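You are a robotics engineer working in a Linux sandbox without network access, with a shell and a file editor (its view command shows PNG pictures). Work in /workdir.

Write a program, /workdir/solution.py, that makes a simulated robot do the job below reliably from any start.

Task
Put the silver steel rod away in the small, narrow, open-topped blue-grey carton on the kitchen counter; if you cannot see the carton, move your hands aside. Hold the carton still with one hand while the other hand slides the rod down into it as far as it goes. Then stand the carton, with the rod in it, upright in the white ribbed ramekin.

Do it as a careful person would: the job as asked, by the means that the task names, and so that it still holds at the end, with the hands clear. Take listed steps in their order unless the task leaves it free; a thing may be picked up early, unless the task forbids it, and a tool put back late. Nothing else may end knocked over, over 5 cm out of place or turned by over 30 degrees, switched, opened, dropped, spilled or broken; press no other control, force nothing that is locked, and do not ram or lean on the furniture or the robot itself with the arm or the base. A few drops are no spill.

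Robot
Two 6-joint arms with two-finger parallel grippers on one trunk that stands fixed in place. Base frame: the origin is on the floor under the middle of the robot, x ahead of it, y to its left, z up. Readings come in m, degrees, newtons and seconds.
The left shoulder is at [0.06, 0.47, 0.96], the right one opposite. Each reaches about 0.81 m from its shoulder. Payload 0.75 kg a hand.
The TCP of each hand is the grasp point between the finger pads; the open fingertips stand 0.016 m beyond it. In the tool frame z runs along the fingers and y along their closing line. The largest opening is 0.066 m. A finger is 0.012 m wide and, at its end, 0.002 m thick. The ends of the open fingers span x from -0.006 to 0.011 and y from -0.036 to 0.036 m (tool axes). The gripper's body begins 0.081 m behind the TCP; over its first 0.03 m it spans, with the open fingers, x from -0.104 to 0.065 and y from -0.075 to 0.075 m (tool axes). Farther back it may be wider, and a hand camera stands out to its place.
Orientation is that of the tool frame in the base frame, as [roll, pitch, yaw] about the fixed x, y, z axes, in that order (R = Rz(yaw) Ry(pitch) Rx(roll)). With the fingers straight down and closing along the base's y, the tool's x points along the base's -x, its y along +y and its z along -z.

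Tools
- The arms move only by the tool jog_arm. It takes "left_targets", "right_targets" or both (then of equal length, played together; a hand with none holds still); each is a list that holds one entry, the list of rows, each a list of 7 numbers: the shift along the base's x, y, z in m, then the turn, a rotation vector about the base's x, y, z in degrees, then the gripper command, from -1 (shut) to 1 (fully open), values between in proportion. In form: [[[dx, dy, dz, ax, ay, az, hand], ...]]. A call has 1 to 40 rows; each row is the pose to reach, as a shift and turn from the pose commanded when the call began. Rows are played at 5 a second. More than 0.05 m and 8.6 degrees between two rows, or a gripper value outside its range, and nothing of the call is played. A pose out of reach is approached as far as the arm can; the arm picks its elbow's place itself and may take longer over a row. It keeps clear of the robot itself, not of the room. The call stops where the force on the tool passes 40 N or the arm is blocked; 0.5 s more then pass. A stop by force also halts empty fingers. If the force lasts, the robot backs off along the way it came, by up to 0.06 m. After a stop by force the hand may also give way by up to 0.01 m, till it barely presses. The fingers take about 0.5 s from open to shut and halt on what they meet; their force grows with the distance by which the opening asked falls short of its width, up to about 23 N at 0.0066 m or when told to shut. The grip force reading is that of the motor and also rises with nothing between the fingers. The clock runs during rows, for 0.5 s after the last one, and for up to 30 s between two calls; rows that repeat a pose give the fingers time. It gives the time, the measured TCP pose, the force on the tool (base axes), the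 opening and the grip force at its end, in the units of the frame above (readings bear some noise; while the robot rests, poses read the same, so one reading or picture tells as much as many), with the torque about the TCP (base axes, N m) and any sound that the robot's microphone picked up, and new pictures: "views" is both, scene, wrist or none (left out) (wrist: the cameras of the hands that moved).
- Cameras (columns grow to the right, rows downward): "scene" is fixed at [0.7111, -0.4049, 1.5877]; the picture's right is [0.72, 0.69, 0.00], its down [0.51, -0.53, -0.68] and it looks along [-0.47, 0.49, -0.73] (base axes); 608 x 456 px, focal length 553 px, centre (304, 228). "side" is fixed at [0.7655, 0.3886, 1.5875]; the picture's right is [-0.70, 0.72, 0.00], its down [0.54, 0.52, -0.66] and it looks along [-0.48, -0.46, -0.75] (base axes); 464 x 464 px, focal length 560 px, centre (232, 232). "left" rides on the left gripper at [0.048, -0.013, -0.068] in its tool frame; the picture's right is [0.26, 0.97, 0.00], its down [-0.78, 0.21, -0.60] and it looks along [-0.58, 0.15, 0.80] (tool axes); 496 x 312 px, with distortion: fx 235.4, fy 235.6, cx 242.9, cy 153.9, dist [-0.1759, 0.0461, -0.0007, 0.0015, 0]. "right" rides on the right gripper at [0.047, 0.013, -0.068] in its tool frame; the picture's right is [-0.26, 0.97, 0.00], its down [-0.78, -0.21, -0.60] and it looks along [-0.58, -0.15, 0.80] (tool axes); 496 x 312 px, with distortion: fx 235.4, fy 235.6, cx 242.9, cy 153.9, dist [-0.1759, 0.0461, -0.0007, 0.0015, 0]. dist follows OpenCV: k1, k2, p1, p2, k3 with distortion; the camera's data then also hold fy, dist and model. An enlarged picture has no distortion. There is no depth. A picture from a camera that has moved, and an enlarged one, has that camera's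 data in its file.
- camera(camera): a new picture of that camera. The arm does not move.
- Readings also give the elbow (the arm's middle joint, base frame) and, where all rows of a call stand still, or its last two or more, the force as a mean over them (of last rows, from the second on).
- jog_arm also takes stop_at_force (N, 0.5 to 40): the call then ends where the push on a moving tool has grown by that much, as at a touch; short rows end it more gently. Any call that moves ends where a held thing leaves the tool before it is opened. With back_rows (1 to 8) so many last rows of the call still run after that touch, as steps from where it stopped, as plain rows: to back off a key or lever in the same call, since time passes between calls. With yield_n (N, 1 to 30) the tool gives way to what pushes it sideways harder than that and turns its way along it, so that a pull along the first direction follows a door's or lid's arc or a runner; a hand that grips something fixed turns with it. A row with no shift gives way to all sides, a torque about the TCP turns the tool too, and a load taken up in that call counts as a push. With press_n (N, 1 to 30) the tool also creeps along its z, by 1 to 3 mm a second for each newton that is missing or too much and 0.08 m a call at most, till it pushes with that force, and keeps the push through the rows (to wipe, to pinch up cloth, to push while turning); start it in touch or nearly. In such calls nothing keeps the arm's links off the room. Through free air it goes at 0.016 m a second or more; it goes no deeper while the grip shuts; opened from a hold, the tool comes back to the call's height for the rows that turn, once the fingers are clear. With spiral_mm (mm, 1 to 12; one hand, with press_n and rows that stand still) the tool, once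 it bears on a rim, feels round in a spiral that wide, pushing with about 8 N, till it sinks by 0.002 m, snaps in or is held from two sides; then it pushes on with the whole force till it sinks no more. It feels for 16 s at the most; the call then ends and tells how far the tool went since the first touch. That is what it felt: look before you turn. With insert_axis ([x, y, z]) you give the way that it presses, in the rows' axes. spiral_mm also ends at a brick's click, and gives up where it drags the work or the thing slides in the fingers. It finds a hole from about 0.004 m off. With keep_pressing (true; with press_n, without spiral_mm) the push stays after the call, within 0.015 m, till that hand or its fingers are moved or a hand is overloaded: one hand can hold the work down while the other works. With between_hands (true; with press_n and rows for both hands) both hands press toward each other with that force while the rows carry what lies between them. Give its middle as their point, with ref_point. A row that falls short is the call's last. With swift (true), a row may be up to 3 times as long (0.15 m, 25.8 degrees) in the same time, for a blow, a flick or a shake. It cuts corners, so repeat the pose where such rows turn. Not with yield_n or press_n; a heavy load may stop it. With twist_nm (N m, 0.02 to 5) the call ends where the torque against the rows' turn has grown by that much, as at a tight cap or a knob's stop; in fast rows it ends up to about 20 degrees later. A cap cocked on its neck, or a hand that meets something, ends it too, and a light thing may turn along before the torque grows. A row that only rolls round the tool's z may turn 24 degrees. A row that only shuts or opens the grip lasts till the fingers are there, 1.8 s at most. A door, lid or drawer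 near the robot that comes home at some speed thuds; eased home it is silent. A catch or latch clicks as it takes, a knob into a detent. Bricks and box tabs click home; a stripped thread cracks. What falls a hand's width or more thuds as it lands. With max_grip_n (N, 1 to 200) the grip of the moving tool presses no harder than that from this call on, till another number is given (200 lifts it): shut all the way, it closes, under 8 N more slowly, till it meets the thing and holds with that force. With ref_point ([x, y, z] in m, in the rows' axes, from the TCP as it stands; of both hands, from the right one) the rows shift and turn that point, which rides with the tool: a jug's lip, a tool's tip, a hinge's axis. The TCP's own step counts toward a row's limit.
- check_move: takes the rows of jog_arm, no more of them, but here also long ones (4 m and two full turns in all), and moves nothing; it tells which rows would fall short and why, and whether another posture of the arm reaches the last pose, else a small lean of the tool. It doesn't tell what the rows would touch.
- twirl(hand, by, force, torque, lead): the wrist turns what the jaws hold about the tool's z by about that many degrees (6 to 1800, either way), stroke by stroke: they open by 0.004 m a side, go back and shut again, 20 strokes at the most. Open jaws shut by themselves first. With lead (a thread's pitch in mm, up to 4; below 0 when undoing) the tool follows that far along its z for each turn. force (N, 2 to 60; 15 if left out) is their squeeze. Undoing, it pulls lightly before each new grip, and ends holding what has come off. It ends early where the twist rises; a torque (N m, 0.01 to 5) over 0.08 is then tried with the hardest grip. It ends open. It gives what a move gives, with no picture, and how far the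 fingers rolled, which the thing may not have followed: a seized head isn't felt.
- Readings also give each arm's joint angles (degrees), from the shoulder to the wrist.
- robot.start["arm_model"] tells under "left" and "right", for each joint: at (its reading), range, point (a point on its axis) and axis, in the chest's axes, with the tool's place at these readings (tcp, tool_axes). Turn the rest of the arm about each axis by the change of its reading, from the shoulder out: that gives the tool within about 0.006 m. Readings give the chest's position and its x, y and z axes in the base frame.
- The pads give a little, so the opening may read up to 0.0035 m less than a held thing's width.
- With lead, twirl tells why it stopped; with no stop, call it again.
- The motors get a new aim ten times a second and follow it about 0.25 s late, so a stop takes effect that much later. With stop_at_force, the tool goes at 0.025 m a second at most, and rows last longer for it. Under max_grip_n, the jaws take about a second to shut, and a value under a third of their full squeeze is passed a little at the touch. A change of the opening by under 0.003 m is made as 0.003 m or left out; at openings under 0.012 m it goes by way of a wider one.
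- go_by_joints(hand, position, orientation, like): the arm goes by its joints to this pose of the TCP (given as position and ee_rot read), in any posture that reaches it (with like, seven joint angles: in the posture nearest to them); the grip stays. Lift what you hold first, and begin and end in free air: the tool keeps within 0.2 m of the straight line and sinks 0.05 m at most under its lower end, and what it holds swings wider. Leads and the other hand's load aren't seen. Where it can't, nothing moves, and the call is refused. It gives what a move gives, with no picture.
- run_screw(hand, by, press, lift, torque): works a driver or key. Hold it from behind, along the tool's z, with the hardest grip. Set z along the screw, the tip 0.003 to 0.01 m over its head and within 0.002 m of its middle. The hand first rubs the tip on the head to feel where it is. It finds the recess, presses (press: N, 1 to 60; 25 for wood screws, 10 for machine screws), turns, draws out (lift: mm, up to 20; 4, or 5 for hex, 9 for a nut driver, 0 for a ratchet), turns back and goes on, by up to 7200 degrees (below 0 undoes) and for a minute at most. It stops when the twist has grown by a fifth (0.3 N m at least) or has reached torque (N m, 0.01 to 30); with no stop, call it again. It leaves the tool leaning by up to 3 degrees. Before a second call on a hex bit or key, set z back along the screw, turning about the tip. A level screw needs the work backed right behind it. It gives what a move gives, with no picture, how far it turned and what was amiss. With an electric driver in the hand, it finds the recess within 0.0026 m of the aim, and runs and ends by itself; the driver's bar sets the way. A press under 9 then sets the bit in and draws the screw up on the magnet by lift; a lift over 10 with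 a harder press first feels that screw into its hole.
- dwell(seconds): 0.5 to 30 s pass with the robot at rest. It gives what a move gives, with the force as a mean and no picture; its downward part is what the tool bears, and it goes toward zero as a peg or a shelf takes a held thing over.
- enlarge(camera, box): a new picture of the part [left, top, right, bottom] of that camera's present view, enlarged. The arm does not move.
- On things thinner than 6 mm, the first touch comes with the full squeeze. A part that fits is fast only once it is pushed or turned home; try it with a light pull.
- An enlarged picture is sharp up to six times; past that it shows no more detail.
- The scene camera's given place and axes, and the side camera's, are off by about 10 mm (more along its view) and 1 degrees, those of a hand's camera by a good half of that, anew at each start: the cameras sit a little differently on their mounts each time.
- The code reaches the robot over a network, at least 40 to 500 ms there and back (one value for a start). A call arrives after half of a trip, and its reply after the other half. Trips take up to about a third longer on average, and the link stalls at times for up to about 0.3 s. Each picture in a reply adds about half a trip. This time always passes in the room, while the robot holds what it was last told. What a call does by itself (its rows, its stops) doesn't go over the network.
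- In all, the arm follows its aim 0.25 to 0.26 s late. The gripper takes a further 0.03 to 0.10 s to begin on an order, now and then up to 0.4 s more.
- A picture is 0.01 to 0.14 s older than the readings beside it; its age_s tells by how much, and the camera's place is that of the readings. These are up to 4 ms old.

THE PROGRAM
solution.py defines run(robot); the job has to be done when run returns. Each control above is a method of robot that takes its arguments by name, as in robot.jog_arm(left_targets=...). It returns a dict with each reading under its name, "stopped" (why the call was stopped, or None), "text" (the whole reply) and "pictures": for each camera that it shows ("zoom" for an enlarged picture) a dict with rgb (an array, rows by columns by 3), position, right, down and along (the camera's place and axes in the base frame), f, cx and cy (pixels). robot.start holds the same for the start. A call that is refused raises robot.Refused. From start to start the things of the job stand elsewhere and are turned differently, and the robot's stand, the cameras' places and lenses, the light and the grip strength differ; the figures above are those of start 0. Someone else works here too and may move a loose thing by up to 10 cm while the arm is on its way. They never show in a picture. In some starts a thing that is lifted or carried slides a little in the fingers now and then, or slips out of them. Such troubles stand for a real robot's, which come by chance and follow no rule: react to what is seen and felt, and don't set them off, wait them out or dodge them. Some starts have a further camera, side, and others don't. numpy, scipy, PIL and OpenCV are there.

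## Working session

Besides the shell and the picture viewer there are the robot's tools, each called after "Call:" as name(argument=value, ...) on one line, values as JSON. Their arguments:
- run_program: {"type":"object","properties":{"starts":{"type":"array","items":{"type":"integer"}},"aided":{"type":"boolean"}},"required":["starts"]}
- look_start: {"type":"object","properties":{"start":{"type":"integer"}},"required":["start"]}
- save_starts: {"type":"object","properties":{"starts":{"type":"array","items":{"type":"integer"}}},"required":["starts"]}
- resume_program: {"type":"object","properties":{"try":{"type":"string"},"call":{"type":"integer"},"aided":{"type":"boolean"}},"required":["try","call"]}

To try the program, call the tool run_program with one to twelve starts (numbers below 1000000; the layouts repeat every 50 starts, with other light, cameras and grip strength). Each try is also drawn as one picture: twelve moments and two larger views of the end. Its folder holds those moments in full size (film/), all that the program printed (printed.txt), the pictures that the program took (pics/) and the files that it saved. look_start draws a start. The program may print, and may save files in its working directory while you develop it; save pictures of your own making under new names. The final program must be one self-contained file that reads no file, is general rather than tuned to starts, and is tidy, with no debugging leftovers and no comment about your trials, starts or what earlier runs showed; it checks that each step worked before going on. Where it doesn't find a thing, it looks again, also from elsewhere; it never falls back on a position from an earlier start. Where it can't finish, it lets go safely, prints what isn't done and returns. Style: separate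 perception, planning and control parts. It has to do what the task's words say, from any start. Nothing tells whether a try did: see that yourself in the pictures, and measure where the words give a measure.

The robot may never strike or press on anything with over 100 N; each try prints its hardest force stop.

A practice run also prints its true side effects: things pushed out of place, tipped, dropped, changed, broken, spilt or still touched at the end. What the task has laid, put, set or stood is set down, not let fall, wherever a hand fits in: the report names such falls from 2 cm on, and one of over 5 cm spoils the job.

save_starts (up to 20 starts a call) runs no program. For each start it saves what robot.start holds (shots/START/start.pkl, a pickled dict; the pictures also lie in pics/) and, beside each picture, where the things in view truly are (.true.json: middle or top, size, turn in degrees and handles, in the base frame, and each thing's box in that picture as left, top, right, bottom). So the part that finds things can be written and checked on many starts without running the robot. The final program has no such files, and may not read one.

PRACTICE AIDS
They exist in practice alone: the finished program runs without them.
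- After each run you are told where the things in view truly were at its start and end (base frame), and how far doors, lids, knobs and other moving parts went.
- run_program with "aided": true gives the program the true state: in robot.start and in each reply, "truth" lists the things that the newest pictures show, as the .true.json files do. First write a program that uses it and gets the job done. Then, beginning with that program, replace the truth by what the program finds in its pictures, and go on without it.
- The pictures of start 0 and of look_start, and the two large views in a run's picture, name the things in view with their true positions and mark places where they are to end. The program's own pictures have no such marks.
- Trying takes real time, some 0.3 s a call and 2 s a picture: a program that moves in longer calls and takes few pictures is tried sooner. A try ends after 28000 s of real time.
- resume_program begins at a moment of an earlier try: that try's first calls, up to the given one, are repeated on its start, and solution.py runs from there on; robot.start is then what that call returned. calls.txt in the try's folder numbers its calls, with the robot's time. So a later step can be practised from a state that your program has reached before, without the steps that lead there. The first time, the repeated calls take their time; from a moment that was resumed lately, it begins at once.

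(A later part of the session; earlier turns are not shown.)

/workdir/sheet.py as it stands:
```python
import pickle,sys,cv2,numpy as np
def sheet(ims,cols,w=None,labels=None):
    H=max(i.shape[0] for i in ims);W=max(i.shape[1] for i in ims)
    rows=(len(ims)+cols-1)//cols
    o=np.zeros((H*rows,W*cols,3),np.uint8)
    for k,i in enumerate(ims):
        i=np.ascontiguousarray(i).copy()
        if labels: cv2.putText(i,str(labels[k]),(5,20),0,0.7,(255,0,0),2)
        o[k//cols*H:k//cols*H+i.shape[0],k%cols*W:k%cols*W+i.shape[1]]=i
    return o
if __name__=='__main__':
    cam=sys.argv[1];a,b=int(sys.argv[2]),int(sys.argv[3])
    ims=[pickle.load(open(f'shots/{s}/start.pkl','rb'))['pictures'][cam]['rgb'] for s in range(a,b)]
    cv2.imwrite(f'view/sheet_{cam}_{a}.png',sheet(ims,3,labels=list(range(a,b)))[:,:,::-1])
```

```bash
cd /workdir && cat src/p3_planning.py
```

```text
# ======================================================================================
# Planning
# ======================================================================================

MIRROR = {"right": np.ones(6), "left": np.array([-1, 1, 1, -1, 1, -1])}
PARKED = {"left": np.radians([-5, -104, 88, 0, 106, 0]), "right": np.radians([-35, -104, 88, 0, 106, 0])}
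# Right-arm postures that look down on the work area and between them turn every joint.
SURVEY = np.radians([[42, -76, 72, 0, 94, 42], [29, -51, 50, 52, 68, 130], [36, -66, 75, 58, 58, 35],
                     [61, -66, 60, -30, 96, -2], [62, -50, 48, -48, 76, -125], [27, -52, 42, 27, 84, -150]])
# Joint limits, which also keep the elbow and the wrist from getting straight.
LOWEST, HIGHEST = np.radians([[-150, -130, 14, -160, 13, -172], [150, 30, 150, 160, 119, 172]])
COMFORT = np.radians([20, 20, 30, 30, 22, 25])
HOLD_HEIGHT, ROD_GRIP = 0.048, 0.032  # where the pads go: above the carton's base, below the rod's head
HOVER = 0.012


@dataclass
class World:
    """What the robot believes about the counter."""

    front: float
    clutter: np.ndarray
    poses: dict = field(default_factory=dict)

    def with_pose(self, thing, pose):
        """The world after a thing, with what is in it, has moved."""
        move = pose @ np.linalg.inv(self.poses[thing])
        return replace(self, poses=self.poses | {part: move @ self.poses[part] for part in self.group(thing)})

    def body(self, *things):
        return joined(*(placed(self.poses[thing], thing.body) for thing in things if thing in self.poses))

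    def body_without(self, *things):
        return self.body(*(thing for thing in self.poses if thing not in things))

    def group(self, thing):
        return (CARTON, ROD) if thing is CARTON and self.rod_depth > 0.02 else (thing,)

    @property
    def rod_depth(self):
        """How far the rod reaches into the carton."""
        if CARTON not in self.poses or ROD not in self.poses:
            return 0
        ends = place(np.linalg.solve(self.poses[CARTON], self.poses[ROD]), [0 * UP, ROD_LENGTH * UP])
        end = ends[ends[:, 2].argmin()]
        within = (np.abs(end[:2]) < CARTON_SIZE[:2] / 2 + 0.002).all() and end[2] > -0.01
        return max(CARTON_SIZE[2] - end[2], 0) if within else 0

    @property
    def rod_is_home(self):
        return self.rod_depth > CARTON_SIZE[2] - CARTON_FLOOR - 0.008

    @property
    def carton_stands(self):
        return CARTON in self.poses and tilt_of(self.poses[CARTON]) < 8

    @property
    def carton_in_ramekin(self):
        return (CARTON in self.poses and RAMEKIN in self.poses
                and np.linalg.norm((self.poses[CARTON] - self.poses[RAMEKIN])[:2, 3]) < RAMEKIN_MOUTH - 0.01)


@dataclass
class Grasp:
    hand: str
    thing: Thing
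    offset: np.ndarray  # the tool's pose in the frame of the thing
    width: float
    cost: float = 0.0

    @property
    def opening(self):
        return self.width + 0.028


def straight(hand, poses):
    """Joint positions along straight moves of the tool from each pose to the next."""
    yield inverse(hand, poses[0])
    for start, end in zip(poses, poses[1:]):
        shift, rotation = difference(start, end)
        count = int(max(np.linalg.norm(shift) / 0.02, np.linalg.norm(rotation) / 0.15)) + 1
        for step in range(count):
            yield inverse(hand, blend(start, end, (step + 1) / count))


def strain(joints):
    """0 for an easy posture, more near the limits and infinite beyond them."""
    room = np.minimum(joints - LOWEST, HIGHEST - joints)
    return np.sum(np.maximum(0, 1 - room / COMFORT) ** 2) if room.min() > 0 else np.inf


def path_cost(world, hand, path, opening, obstacles, between=joined(), load=joined(), margin=0.004):
    """The worst strain and tightness on a path. `between` may be between the fingers, `load` rides in them."""
    postures, worst = [], 0
    for joints in path:
        worst = max(worst, strain(joints))
        if worst == np.inf or (postures and np.abs(joints - postures[-1]).max() > 0.5):
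            return np.inf
        postures.append(joints)
    least, near_clutter = np.inf, False
    for joints in postures[::-1]:
        body, held = arm_body(hand, joints, opening), placed(forward(hand, joints), load)
        height = (body[FINGERTIP_BALLS:, 2] - body[FINGERTIP_BALLS:, 3]).min() - COUNTER_Z
        least = min(least, height, gap(joined(body, held), obstacles), gap(body[FINGER_BALLS:], between))
        if least < margin or (held[:, 2] - held[:, 3]).min(initial=np.inf) < COUNTER_Z - 0.003:
            return np.inf
        near_clutter = near_clutter or gap(body, world.clutter) < 0
    return worst + max(0, 1 - (least - margin) / 0.012) ** 2 + 2 * near_clutter


def cheapest(options, limit=None):
    """Of pairs of a cost and a choice, the cheapest one, looking at `limit` possible ones at most."""
    possible = islice((option for option in options if option[0] < np.inf), limit)
    return min(possible, key=lambda option: option[0], default=(np.inf, None))


def way_in(hand, pose):
    """Tool poses that lead to a grasp: high above it, close before it, and there."""
    near = shifted(pose, -0.045 * pose[:3, 2])
    inward = unit((SHOULDER[hand] - near[:3, 3]) * [1, 1, 0])
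    return [shifted(near, 0.05 * UP + 0.012 * inward), near, pose]


def route(world, hand, start, end, opening, obstacles, load=joined()):
    """Joint positions that lead through free air from one posture to another, or None."""
    def raised(joints, height):
        pose = forward(hand, joints)
        return inverse(hand, shifted(pose, height * (UP + 0.5 * unit(SHOULDER[hand] - pose[:3, 3]))))

    def cost(corners):
        path = np.vstack([np.linspace(a, b, int(np.abs(a - b).max() / 0.08) + 2)
                          for a, b in zip([start, *corners], corners)])
        away = np.minimum(np.abs(path - start).max(1), np.abs(path - end).max(1)) > 0.12
        gaps = [clearance(joints) for joints in path[away]]
        return np.inf if min(gaps, default=1) < 0.008 else len(corners) + 200 * max(0, 0.03 - min(gaps, default=1))

    def clearance(joints):
        body = joined(arm_body(hand, joints, opening), placed(forward(hand, joints), load))
        return min(gap(body, obstacles), (body[:, 2] - body[:, 3]).min() - COUNTER_Z,
                   max(gap(body, world.clutter), 0.01))

    home = SURVEY[0] * MIRROR[hand]
    detours = [[], [home], [raised(home, 0.06)]]
    for height in (0.04, 0.08):
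        leave, arrive = raised(start, height), raised(end, height)
        detours += [[leave], [arrive], [leave, arrive], [leave, home, arrive]]
    return cheapest((cost([*detour, end]), [*detour, end]) for detour in detours
                    if all(strain(joints) < np.inf for joints in detour))[1]


def shapes_of_grasp(thing):
    """Ways to pinch a thing: the tool's pose in its frame, the width, and how little it is liked."""
    if thing is CARTON:
        for face, pitch, skew in product(range(0, 360, 90), (20, 25, 35, 45, 60, 75, 90, 105, 120, 135), (0, -18, 18)):
            offset = tool_pose(HOLD_HEIGHT * UP, face + skew, pitch) @ frame(-PAD)
            wide = face % 180 > 0
            yield offset, CARTON_SIZE[1 - wide], 0.2 * wide + 0.3 * (pitch == 20) + 0.3 * (pitch > 90) + abs(skew) / 8
    else:
        for lean, flip in product((0, -15, 15, -30, 30, -45, 45), (np.pi, 0)):
            reach = FINGERTIP - ROD_RADIUS + 0.001 + abs(lean) * 0.00005
            offset = tool_pose(ROD_GRIP * UP, 0, lean) @ frame(axes=turn(2, flip)) @ frame([-PAD[0], 0, -reach])
            yield offset, 2 * ROD_RADIUS, abs(lean) / 30


def grasps(world, thing, hands=HANDS, suits=lambda offset: True, beside=joined()):
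    """The possible grasps of a thing where it is, the best first."""
    found = []
    for hand, (offset, width, dislike) in product(hands, SHAPES_OF_GRASP[thing]):
        pose = world.poses[thing] @ offset
        if suits(offset) and abs(pose[2, 1]) < 0.7 and strain(inverse(hand, pose)) < np.inf:
            grasp = Grasp(hand, thing, offset, width)
            obstacles = joined(world.body_without(thing), beside)
            grasp.cost = dislike + path_cost(world, hand, straight(hand, way_in(hand, pose)), grasp.opening,
                                             obstacles, between=world.body(thing), margin=0.003)
            found.append(grasp)
    return sorted((grasp for grasp in found if grasp.cost < np.inf), key=lambda grasp: grasp.cost)


SHAPES_OF_GRASP = {thing: list(shapes_of_grasp(thing)) for thing in (CARTON, ROD)}


def plan_carry(world, grasp, goal):
    """The cost and the tool poses of the lowest way to take a grasped thing to a goal and leave it."""
    hand, group = grasp.hand, world.group(grasp.thing)
    start, end = world.poses[grasp.thing] @ grasp.offset, goal @ grasp.offset
    if strain(inverse(hand, end)) == np.inf:
        return np.inf, None
    after = world.with_pose(grasp.thing, goal)
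    leaving = path_cost(world, hand, straight(hand, way_in(hand, end)), grasp.opening,
                        after.body_without(*group), between=after.body(*group), margin=0.002)
    if leaving == np.inf:
        return np.inf, None
    load, obstacles = placed(np.linalg.inv(start), world.body(*group)), world.body_without(*group)
    floors = [(body[:, 2] - body[:, 3]).min() - COUNTER_Z for body in (world.body(*group), after.body(*group))]
    for height in (0.016, 0.036, RAMEKIN_HEIGHT + 0.013, 0.08):
        poses = [start, shifted(start, max(height - floors[0], 0) * UP),
                 shifted(end, max(height - floors[1], 0) * UP), end]
        across = path_cost(world, hand, straight(hand, poses[1:3]), grasp.width, obstacles, load=load, margin=0.008)
        if across < np.inf:
            down = path_cost(world, hand, straight(hand, poses[2:]), grasp.width, obstacles, load=load, margin=0.002)
            shift, rotation = difference(start, end)
            effort = np.linalg.norm(shift) + 0.2 * np.linalg.norm(rotation) + 5 * height
            return max(leaving, across, down) + effort, poses[1:]
    return np.inf, None


def ramekin_goals(world):
    """Poses of the carton standing in the ramekin: in its middle, or a little nearer to the arm."""
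    middle = world.poses[RAMEKIN][:3, 3] + RAMEKIN_FLOOR * UP
    nearer = 0.012 * unit((SHOULDER["right"] - middle) * [1, 1, 0])
    return [(cost, standing(middle + shift, yaw))
            for cost, shift in ((0, 0), (1.5, nearer)) for yaw in range(0, 360, 12)]


def plan_delivery(world, grasp, goals):
    """The cheapest carry to any of the goals, which come with a cost of their own."""
    def options():
        for extra, goal in goals:
            cost, poses = plan_carry(world, grasp, goal)
            yield cost + extra, (goal, poses)

    return cheapest(options())


def rod_in_carton(carton, heading, raised=0.0):
    """The rod's pose when it stands on its tip on the carton's floor, or so much higher."""
    floor = place(carton, CARTON_FLOOR * UP)
    axes = turn(2, np.radians(heading)) @ turn(0, np.pi)
    return frame(floor + (ROD_LENGTH + raised) * UP, axes)


def way_down(carton, heading, offset):
    """Tool poses for the rod: off to the side, over the carton's mouth, and all the way down."""
    depth = CARTON_SIZE[2] - CARTON_FLOOR
    over = rod_in_carton(carton, heading, depth + HOVER) @ offset
    return [shifted(over, 0.015 * UP - 0.04 * over[:3, 2]), over, rod_in_carton(carton, heading) @ offset]


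def plan_insertion(world, holder, offset):
    """The cost and the heading of the left hand's best way down past the holding arm's body."""
    carton, obstacles = world.poses[CARTON], joined(world.body(RAMEKIN), holder)

    def cost(heading):
        poses = way_down(carton, heading, offset)
        if strain(inverse("left", poses[-1])) == np.inf:
            return np.inf
        there = path_cost(world, "left", straight("left", poses), 2 * ROD_RADIUS, obstacles, between=world.body(CARTON))
        if there == np.inf:
            return np.inf
        back = straight("left", way_in("left", poses[-1]))
        return max(there, path_cost(world, "left", back, 2 * ROD_RADIUS + 0.028, obstacles))

    return cheapest((cost(heading), heading) for heading in range(-165, 60, 15))


def hold_suits(offset):
    """A hold has to come from the side, to leave the carton's mouth free."""
    return offset[2, 2] > -0.45


def rod_grasp_suits(offset):
    """With the rod upright, the hand has to point level or a little down, with its camera below."""
    return offset[2, 0] > 0.8 and offset[2, 2] > -0.3


def plan_packing(world):
    """The cost and the best pair of grasps to hold the carton where it stands and put the rod in."""
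    def options():
        for hold in grasps(world, CARTON, ["right"], hold_suits)[:3]:
            holder = arm_body("right", inverse("right", world.poses[CARTON] @ hold.offset), hold.width)
            for pick in grasps(world, ROD, ["left"], rod_grasp_suits, holder)[:1]:
                cost, heading = plan_insertion(world, holder, pick.offset)
                if cost < np.inf:
                    packed = replace(world, poses=world.poses | {ROD: rod_in_carton(world.poses[CARTON], heading)})
                    delivery = plan_delivery(packed, hold, ramekin_goals(world))[0]
                    yield hold.cost + pick.cost + cost + min(delivery, 4), (hold, pick)

    if not world.carton_stands or world.carton_in_ramekin:
        return np.inf, None
    return cheapest(options())
```

```bash
cd /workdir && cat src/p4_control.py dev/devlog.py dev/lib.py dev/task_a.py
```

```text
# ======================================================================================
# Control
# ======================================================================================

class Mishap(Exception):
    """A step did not work out; the robot has to look again and replan."""


# Largest step from one row to the next: metres at the TCP, radians at any joint.
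FAST, GENTLE, SLOW = (0.035, 0.12), (0.016, 0.07), (0.005, 0.03)


class Arm:
    """Moves one arm to true, calibrated poses and makes up for the friction in its joints."""

    DEAD_BAND = np.radians([0.16, 1.15, 0.35, 0.17, 0.22, 0.10])
    REVERSAL = np.radians(0.08)

    def __init__(self, rig, hand):
        self.rig, self.hand = rig, hand
        self.grip = 1.0
        self.load = None  # body of the held thing, in the tool frame

    @property
    def read_joints(self):
        return inverse(self.hand, read_pose(self.rig.reply, self.hand))

    @property
    def joints(self):
        return self.read_joints + self.rig.calibration.joint_errors(self.hand)

    @property
    def pose(self):
        return forward(self.hand, self.joints)

    @property
    def width(self):
        return self.rig.reply[f"{self.hand}_gripper_width"]

    def body(self):
        return arm_body(self.hand, self.joints, self.width)

    def jog(self, rows, **options):
        rows = [[float(value) for value in [*row, self.grip]] for row in rows]
        return self.rig.call("jog_arm", **{f"{self.hand}_targets": [rows]}, **options)

    def follow(self, path, pace):
        """Pass through a list of joint positions."""
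        corners = [self.joints, *path]
        tools = np.array([forward(self.hand, joints)[:3, 3] for joints in corners])
        lengths = np.maximum(np.linalg.norm(np.diff(tools, axis=0), axis=1) / pace[0],
                             np.abs(np.diff(corners, axis=0)).max(1) / pace[1])
        marks = np.r_[0, np.cumsum(lengths + 1e-9)]
        share = np.linspace(0, 1, int(1.3 * marks[-1]) + 3)[1:]
        share = (share + (1 - np.cos(np.pi * share)) / 2) / 2
        steps = np.column_stack([np.interp(share * marks[-1], marks, joint) for joint in np.transpose(corners)])
        for part in np.array_split(steps, len(steps) // 30 + 1):
            self.play(part)

    def play(self, steps):
        """Lead each joint by its dead band while it moves; at rest it would creep on, so end without."""
        aims, lead, last = [self.joints], np.zeros(6), self.joints
        for joints in [*steps, steps[-1], steps[-1]]:
            lead = np.clip(lead + (joints - last) / self.REVERSAL, -1, 1)
            aims.append(joints + self.DEAD_BAND * lead)
            last = joints
        errors = self.rig.calibration.joint_errors(self.hand)
        commands = [forward(self.hand, joints - errors) for joints in [*aims, last]]
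        rows = []
        for before, command in zip(commands, commands[1:]):
            shift, rotation = difference(before, command)
            parts = int(max(np.linalg.norm(shift) / 0.048, np.linalg.norm(rotation) / 0.145)) + 1
            for part in range(parts):
                shift, rotation = difference(commands[0], blend(before, command, (part + 1) / parts))
                rows.append([*shift, *np.degrees(rotation)])
        stopped = self.jog(rows)["stopped"]
        if stopped:
            raise Mishap(f"the {self.hand} arm was stopped: {stopped}")

    def slide(self, pose, pace=GENTLE):
        """Move in a straight line."""
        self.follow(straight(self.hand, self.pose, pose), pace)

    def settle(self, pose, tolerance=0.001, point=(0, 0, 0), tries=5):
        """Correct the pose until a point of the tool frame is within the tolerance of its place."""
        for _ in range(tries):
            miss = np.linalg.norm(place(self.pose, point) - place(pose, point))
            if miss < tolerance and np.linalg.norm(difference(self.pose, pose)[1]) < 12 * tolerance:
                return
            self.follow([inverse(self.hand, pose)], SLOW)

    def open(self, width=MAX_OPENING):
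        self.grip, self.load = 2 * width / MAX_OPENING - 1, None
        self.jog(np.zeros((2, 6)))

    def close(self, force):
        """Shut the fingers and return the width at which they came to rest."""
        self.grip = -1.0
        self.jog(np.zeros((3, 6)), max_grip_n=force)
        return self.width


class Rig:
    """The robot: its latest readings, its arms and its calibrated cameras."""

    def __init__(self, robot):
        self.robot, self.reply = robot, robot.start
        self.calibration = Calibration()
        self.arms = {hand: Arm(self, hand) for hand in HANDS}
        self.wide = {name: View(picture, name) for name, picture in robot.start["pictures"].items()}

    def call(self, tool, **arguments):
        try:
            reply = getattr(self.robot, tool)(**arguments)
        except self.robot.Refused as refusal:
            raise Mishap(f"{tool} was refused: {refusal}") from refusal
        if "left_position" in reply:
            self.reply = reply
        return reply

    def calibrated(self, view):
        if view.name in HANDS:
            view.joints = self.arms[view.name].read_joints
        view.pose = self.calibration.camera_pose(view)
        view.hidden_by = joined(*(arm.body() for hand, arm in self.arms.items() if hand != view.name))
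        return view

    def view(self, camera):
        return self.calibrated(View(self.call("camera", camera=camera)["pictures"][camera], camera))

    def zoom(self, points, margin=0.02):
        """An enlarged scene view of some points, or None where the camera does not cover them."""
        wide = self.calibrated(self.wide["scene"])
        pixels = wide.project(points)
        if not wide.inside(pixels.mean(0)):
            return None
        size = np.array(wide.rgb.shape[1::-1])
        border = margin * wide.focal[0] / wide.local(points.mean(0))[2]
        half = size * np.clip(((np.ptp(pixels, axis=0) / 2 + border) / size).max(), 1 / 12, 1 / 2)
        middle = np.clip((pixels.min(0) + pixels.max(0)) / 2, half, size - half)
        box = [int(round(value)) for value in (*(middle - half), *(middle + half))]
        return self.calibrated(View(self.call("enlarge", camera="scene", box=box)["pictures"]["zoom"], "scene"))




# ---- development logging (not part of the final program) ----
import pickle as _pk, time as _tm, traceback as _tb, builtins as _bi
_LOG = {'views': [], 'notes': []}
_RIG = []
def dbg(*a):
    with open('dbg.txt', 'a') as f:
        _bi.print('%6.1f' % (_RIG[0].reply['time_s'] if _RIG else 0), *a, file=f)
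def note(k, **v): _LOG['notes'].append((k, len(_LOG['views']), v))
np.set_printoptions(suppress=True, precision=4, linewidth=200)
_init = Rig.__init__
def _i(self, robot): _init(self, robot); _RIG.append(self)
Rig.__init__ = _i
_call = Rig.call
_N = [0]
def _c(self, tool, **a):
    r = _call(self, tool, **a); _N[0] += 1
    self.last = r
    return r
Rig.call = _c
_cal = Rig.calibrated
def _cb(self, v):
    _cal(self, v)
    if not any(v is w for w in self.wide.values()):
        v.call = _N[0]; v.truth = self.last.get('truth'); v.tools = {h: a.pose for h, a in self.arms.items()}; v.widths = {h: a.width for h, a in self.arms.items()}
        _LOG['views'].append(v)
    return v
Rig.calibrated = _cb
_follow = Arm.follow
def _f(self, path, pace):
    try: _follow(self, path, pace)
    finally:
        s, r = difference(forward(self.hand, path[-1]), self.pose)
        dbg('  #%d' % _N[0], self.hand, 'at', self.pose[:3, 3], 'miss', (s * 1000).round(1), np.degrees(r).round(1), 'F', self.rig.reply[self.hand + '_ft_force'], 'w', self.width, 'q', np.degrees(self.joints).round())
Arm.follow = _f
_run = run
def run(robot):
    t = _tm.process_time()
    try: _run(robot)
    finally:
        _LOG['views'] = [{k: x for k, x in v.__dict__.items() if not k.startswith('_') and k not in ('features', 'blue', 'free')} for v in _LOG['views']]
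        _LOG['errors'] = _RIG[0].calibration.errors if _RIG else None
        _LOG['truth'] = robot.start.get('truth')
        _pk.dump(_LOG, open('log.pkl', 'wb')); dbg('cpu', _tm.process_time() - t)
import pickle,numpy as np,glob,cv2,sys,os,time
np.set_printoptions(suppress=True,precision=3,linewidth=200)
def load_src(*names):
    g={'__name__':'sol'}
    import types
    m=types.ModuleType('sol'); sys.modules['sol']=m
    exec(compile(''.join(open('/workdir/src/'+n).read() for n in names),'sol','exec'),m.__dict__)
    return m
sys.path.insert(0,'/workdir')
from sheet import sheet
def load_run(S,r):
    L=pickle.load(open(r+'/log.pkl','rb')); V=[]
    for d in L['views']:
        v=S.View.__new__(S.View); v.__dict__.update(d); v._features={}; V.append(v)
    if 'tint' not in L['views'][0]:
        P=S.MAP_POINTS[100:500:10,350:950:10]
        for v in V:
            e={h:L['errors'][{'left':6,'right':18}[h]:][:6] for h in S.HANDS}
            B=[]
            for h in S.HANDS:
                q=S.inverse(h,v.tools[h])+(e[h] if len(V) and any(v is w for w in V[:13]) else 0)
                b=S.arm_body(h,q,v.widths[h]); B.append(b[:S.FINGER_BALLS] if h==v.name else b)
            v.hidden_by=np.vstack(B)
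        for n in ('scene','left','right'):
            c=[S.sample(S.blueness(v.rgb),v.project(P))[v.sees(P)] for v in V[:13] if v.name==n]
            for v in V:
                if v.name==n and c: v.tint=float(np.median(np.concatenate(c)))
    L['V']=V
    T={}
    for t in (L['truth'] or [])+sum([v.truth or [] for v in V[:13]],[]): T.setdefault(t['name'],t)
    L['T']=T
    return L
SURVEYS=sorted(glob.glob('/workdir/runs/007_*')+glob.glob('/workdir/runs/010_*')+glob.glob('/workdir/runs/006_*'),key=lambda r:int(r.split('start')[-1]))
def show(ims,cols,labels=None,h=None,name='a'):
    ims=[cv2.cvtColor(i,cv2.COLOR_GRAY2RGB) if i.ndim==2 else i for i in ims]
    if h: ims=[cv2.resize(i,None,fx=h/i.shape[0],fy=h/i.shape[0],interpolation=cv2.INTER_AREA) for i in ims]
    cv2.imwrite(f'/workdir/view/{name}.png',sheet(ims,cols,labels=labels)[:,:,::-1])
def u8(a,lo,hi): return np.clip((a-lo)/(hi-lo)*255,0,255).astype(np.uint8)

def draw(S,v,thing,pose,im=None,col=(0,255,0),k=1):
    if im is None: im=cv2.resize((255*(v.rgb/255)**0.7).astype(np.uint8),None,fx=k,fy=k)
    o=thing.outline(np.linalg.solve(pose,v.pose)[:3,3]); o=o[o[:,6]>=0.8]
    P=S.place(pose,o[:,:3]); px=(v.project(P)+.5)*k-.5
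    for p,s in zip(px,v.sees(P)):
        if abs(p).max()<1e4: cv2.circle(im,tuple(np.rint(p).astype(int)),1,col if s else (255,0,0),-1)
    return im
def true_poses(S,T):
    c=T['open eyelet setter carton']; r=T['eyelet setter']; m=T['ramekin']
    return {S.CARTON:S.standing([*c['centre'][:2],0.89],c['yaw']),
      S.ROD:S.frame([r['centre'][0]+.06,r['centre'][1],0.8955],S.turn(1,-np.pi/2)), S.RAMEKIN:S.standing([*m['centre'][:2],0.89],0)}
def run(robot):
    rig = Rig(robot); L, R = rig.arms['left'], rig.arms['right']
    for a in (L, R): a.follow([PARKED[a.hand]], FAST)
    scene = rig.view('scene'); views = []
    for a in (L, R):
        for q in SURVEY * MIRROR[a.hand]:
            a.follow([q], FAST); views.append(rig.view(a.hand))
        a.follow([SURVEY[0] * MIRROR[a.hand], PARKED[a.hand]], FAST)
    rig.calibration.learn(scene, views)
    print([rig.calibration.matched(h) for h in HANDS])
    dbg(rig.calibration.errors)
    tr = {t['name']: t for t in robot.start['truth']}
    rod = np.array(tr['eyelet setter']['centre']); c = np.array(tr['open eyelet setter carton']['centre']); yaw = tr['open eyelet setter carton']['yaw'] % 180
    ram = np.array(tr['ramekin']['centre'])
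    rig.zoom(rod + np.array([[-.06, 0, 0], [.06, 0, 0]])); rig.zoom(c + np.array([[0, 0, -.035], [0, 0, .035]])); rig.zoom(ram + np.array([[-.045, -.045, 0], [.045, .045, 0], [-.045, .045, 0], [.045, -.045, 0]]))
    if MODE == 'survey': return
    G = tool_pose([c[0], c[1], 0.94], yaw, 25); P = shifted(G, -0.06 * G[:3, 2])
    R.follow([inverse('right', shifted(P, 0.08 * UP))], FAST); R.slide(P); R.settle(P, 0.002); rig.view('right')
    R.slide(G, SLOW); R.settle(G); rig.view('right')
    dbg('carton width', R.close(14), R.pose[:3, 3]); rig.view('right'); rig.zoom(c + np.array([[0, 0, -.035], [0, 0, .035]])); dbg(rig.last['truth'])
    held = R.pose
    H = tool_pose([rod[0] + 0.06 - 0.028, rod[1], COUNTER_Z + FINGERTIP + 0.001], 0, 90)
    L.open(0.04); L.follow([inverse('left', shifted(H, 0.08 * UP))], FAST); L.slide(shifted(H, 0.03 * UP)); L.settle(shifted(H, 0.03 * UP), 0.002); rig.view('left')
    L.slide(shifted(H, 0.008 * UP), SLOW); L.slide(H, SLOW); L.settle(H); rig.view('left')
    dbg('rod width', L.close(200), L.pose[:3, 3], rig.reply['left_gripper_force']); rig.view('left'); dbg(rig.last['truth'])
    L.slide(shifted(H, 0.04 * UP), GENTLE); rig.view('left'); dbg(rig.last['truth'])
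    head = max(yaw - 180, -100)
    I = tool_pose([c[0], c[1], 0.96 + 0.092 + 0.010], head, 0); I = shifted(I, -0.0115 * I[:3, 2])
    J = shifted(I, -0.06 * I[:3, 2] + 0.02 * UP)
    L.follow([inverse('left', J)], GENTLE); rig.view('left'); rig.view('right'); dbg(rig.last['truth'])
    box = c + np.array([[0, 0, -.035], [0, 0, .17]])
    L.slide(shifted(I, 0.01 * UP)); L.slide(I, SLOW); L.settle(I, point=(0.092, 0, 0.0115)); rig.view('left'); rig.view('right'); rig.zoom(box); dbg(rig.last['truth'])
    for d in (0.02, 0.045, 0.068, 0.080):
        L.slide(shifted(I, -d * UP), SLOW); rig.view('right'); dbg(R.pose[:3, 3], rig.last['truth'])
    rig.view('left'); rig.zoom(box)
    L.open(0.04); L.slide(shifted(L.pose, -0.06 * I[:3, 2] + 0.02 * UP)); L.follow([SURVEY[0] * MIRROR['left'], PARKED['left']], FAST)
    rig.view('right'); rig.zoom(box); dbg(rig.last['truth'])
    R.slide(shifted(held, 0.065 * UP)); rig.view('right'); dbg(rig.last['truth'])
    D = tool_pose([ram[0], ram[1], 0.951], 75, 25)
    R.slide(shifted(D, 0.054 * UP)); R.settle(shifted(D, 0.054 * UP), 0.002); rig.view('right'); box = ram + np.array([[0, 0, -.035], [0, 0, .17]]); rig.zoom(box, 0.05); dbg(rig.last['truth'])
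    for d in (0.012, 0.004, -0.002, -0.006):
        R.slide(shifted(D, d * UP), SLOW); rig.view('right'); dbg(rig.last['truth'])
    R.open(0.03); R.open(0.055); rig.view('right')
    R.slide(shifted(D, -0.06 * D[:3, 2] + 0.02 * UP)); rig.view('right'); R.slide(shifted(R.pose, 0.08 * UP)); R.follow([PARKED['right']], FAST); rig.zoom(box, 0.05)
```

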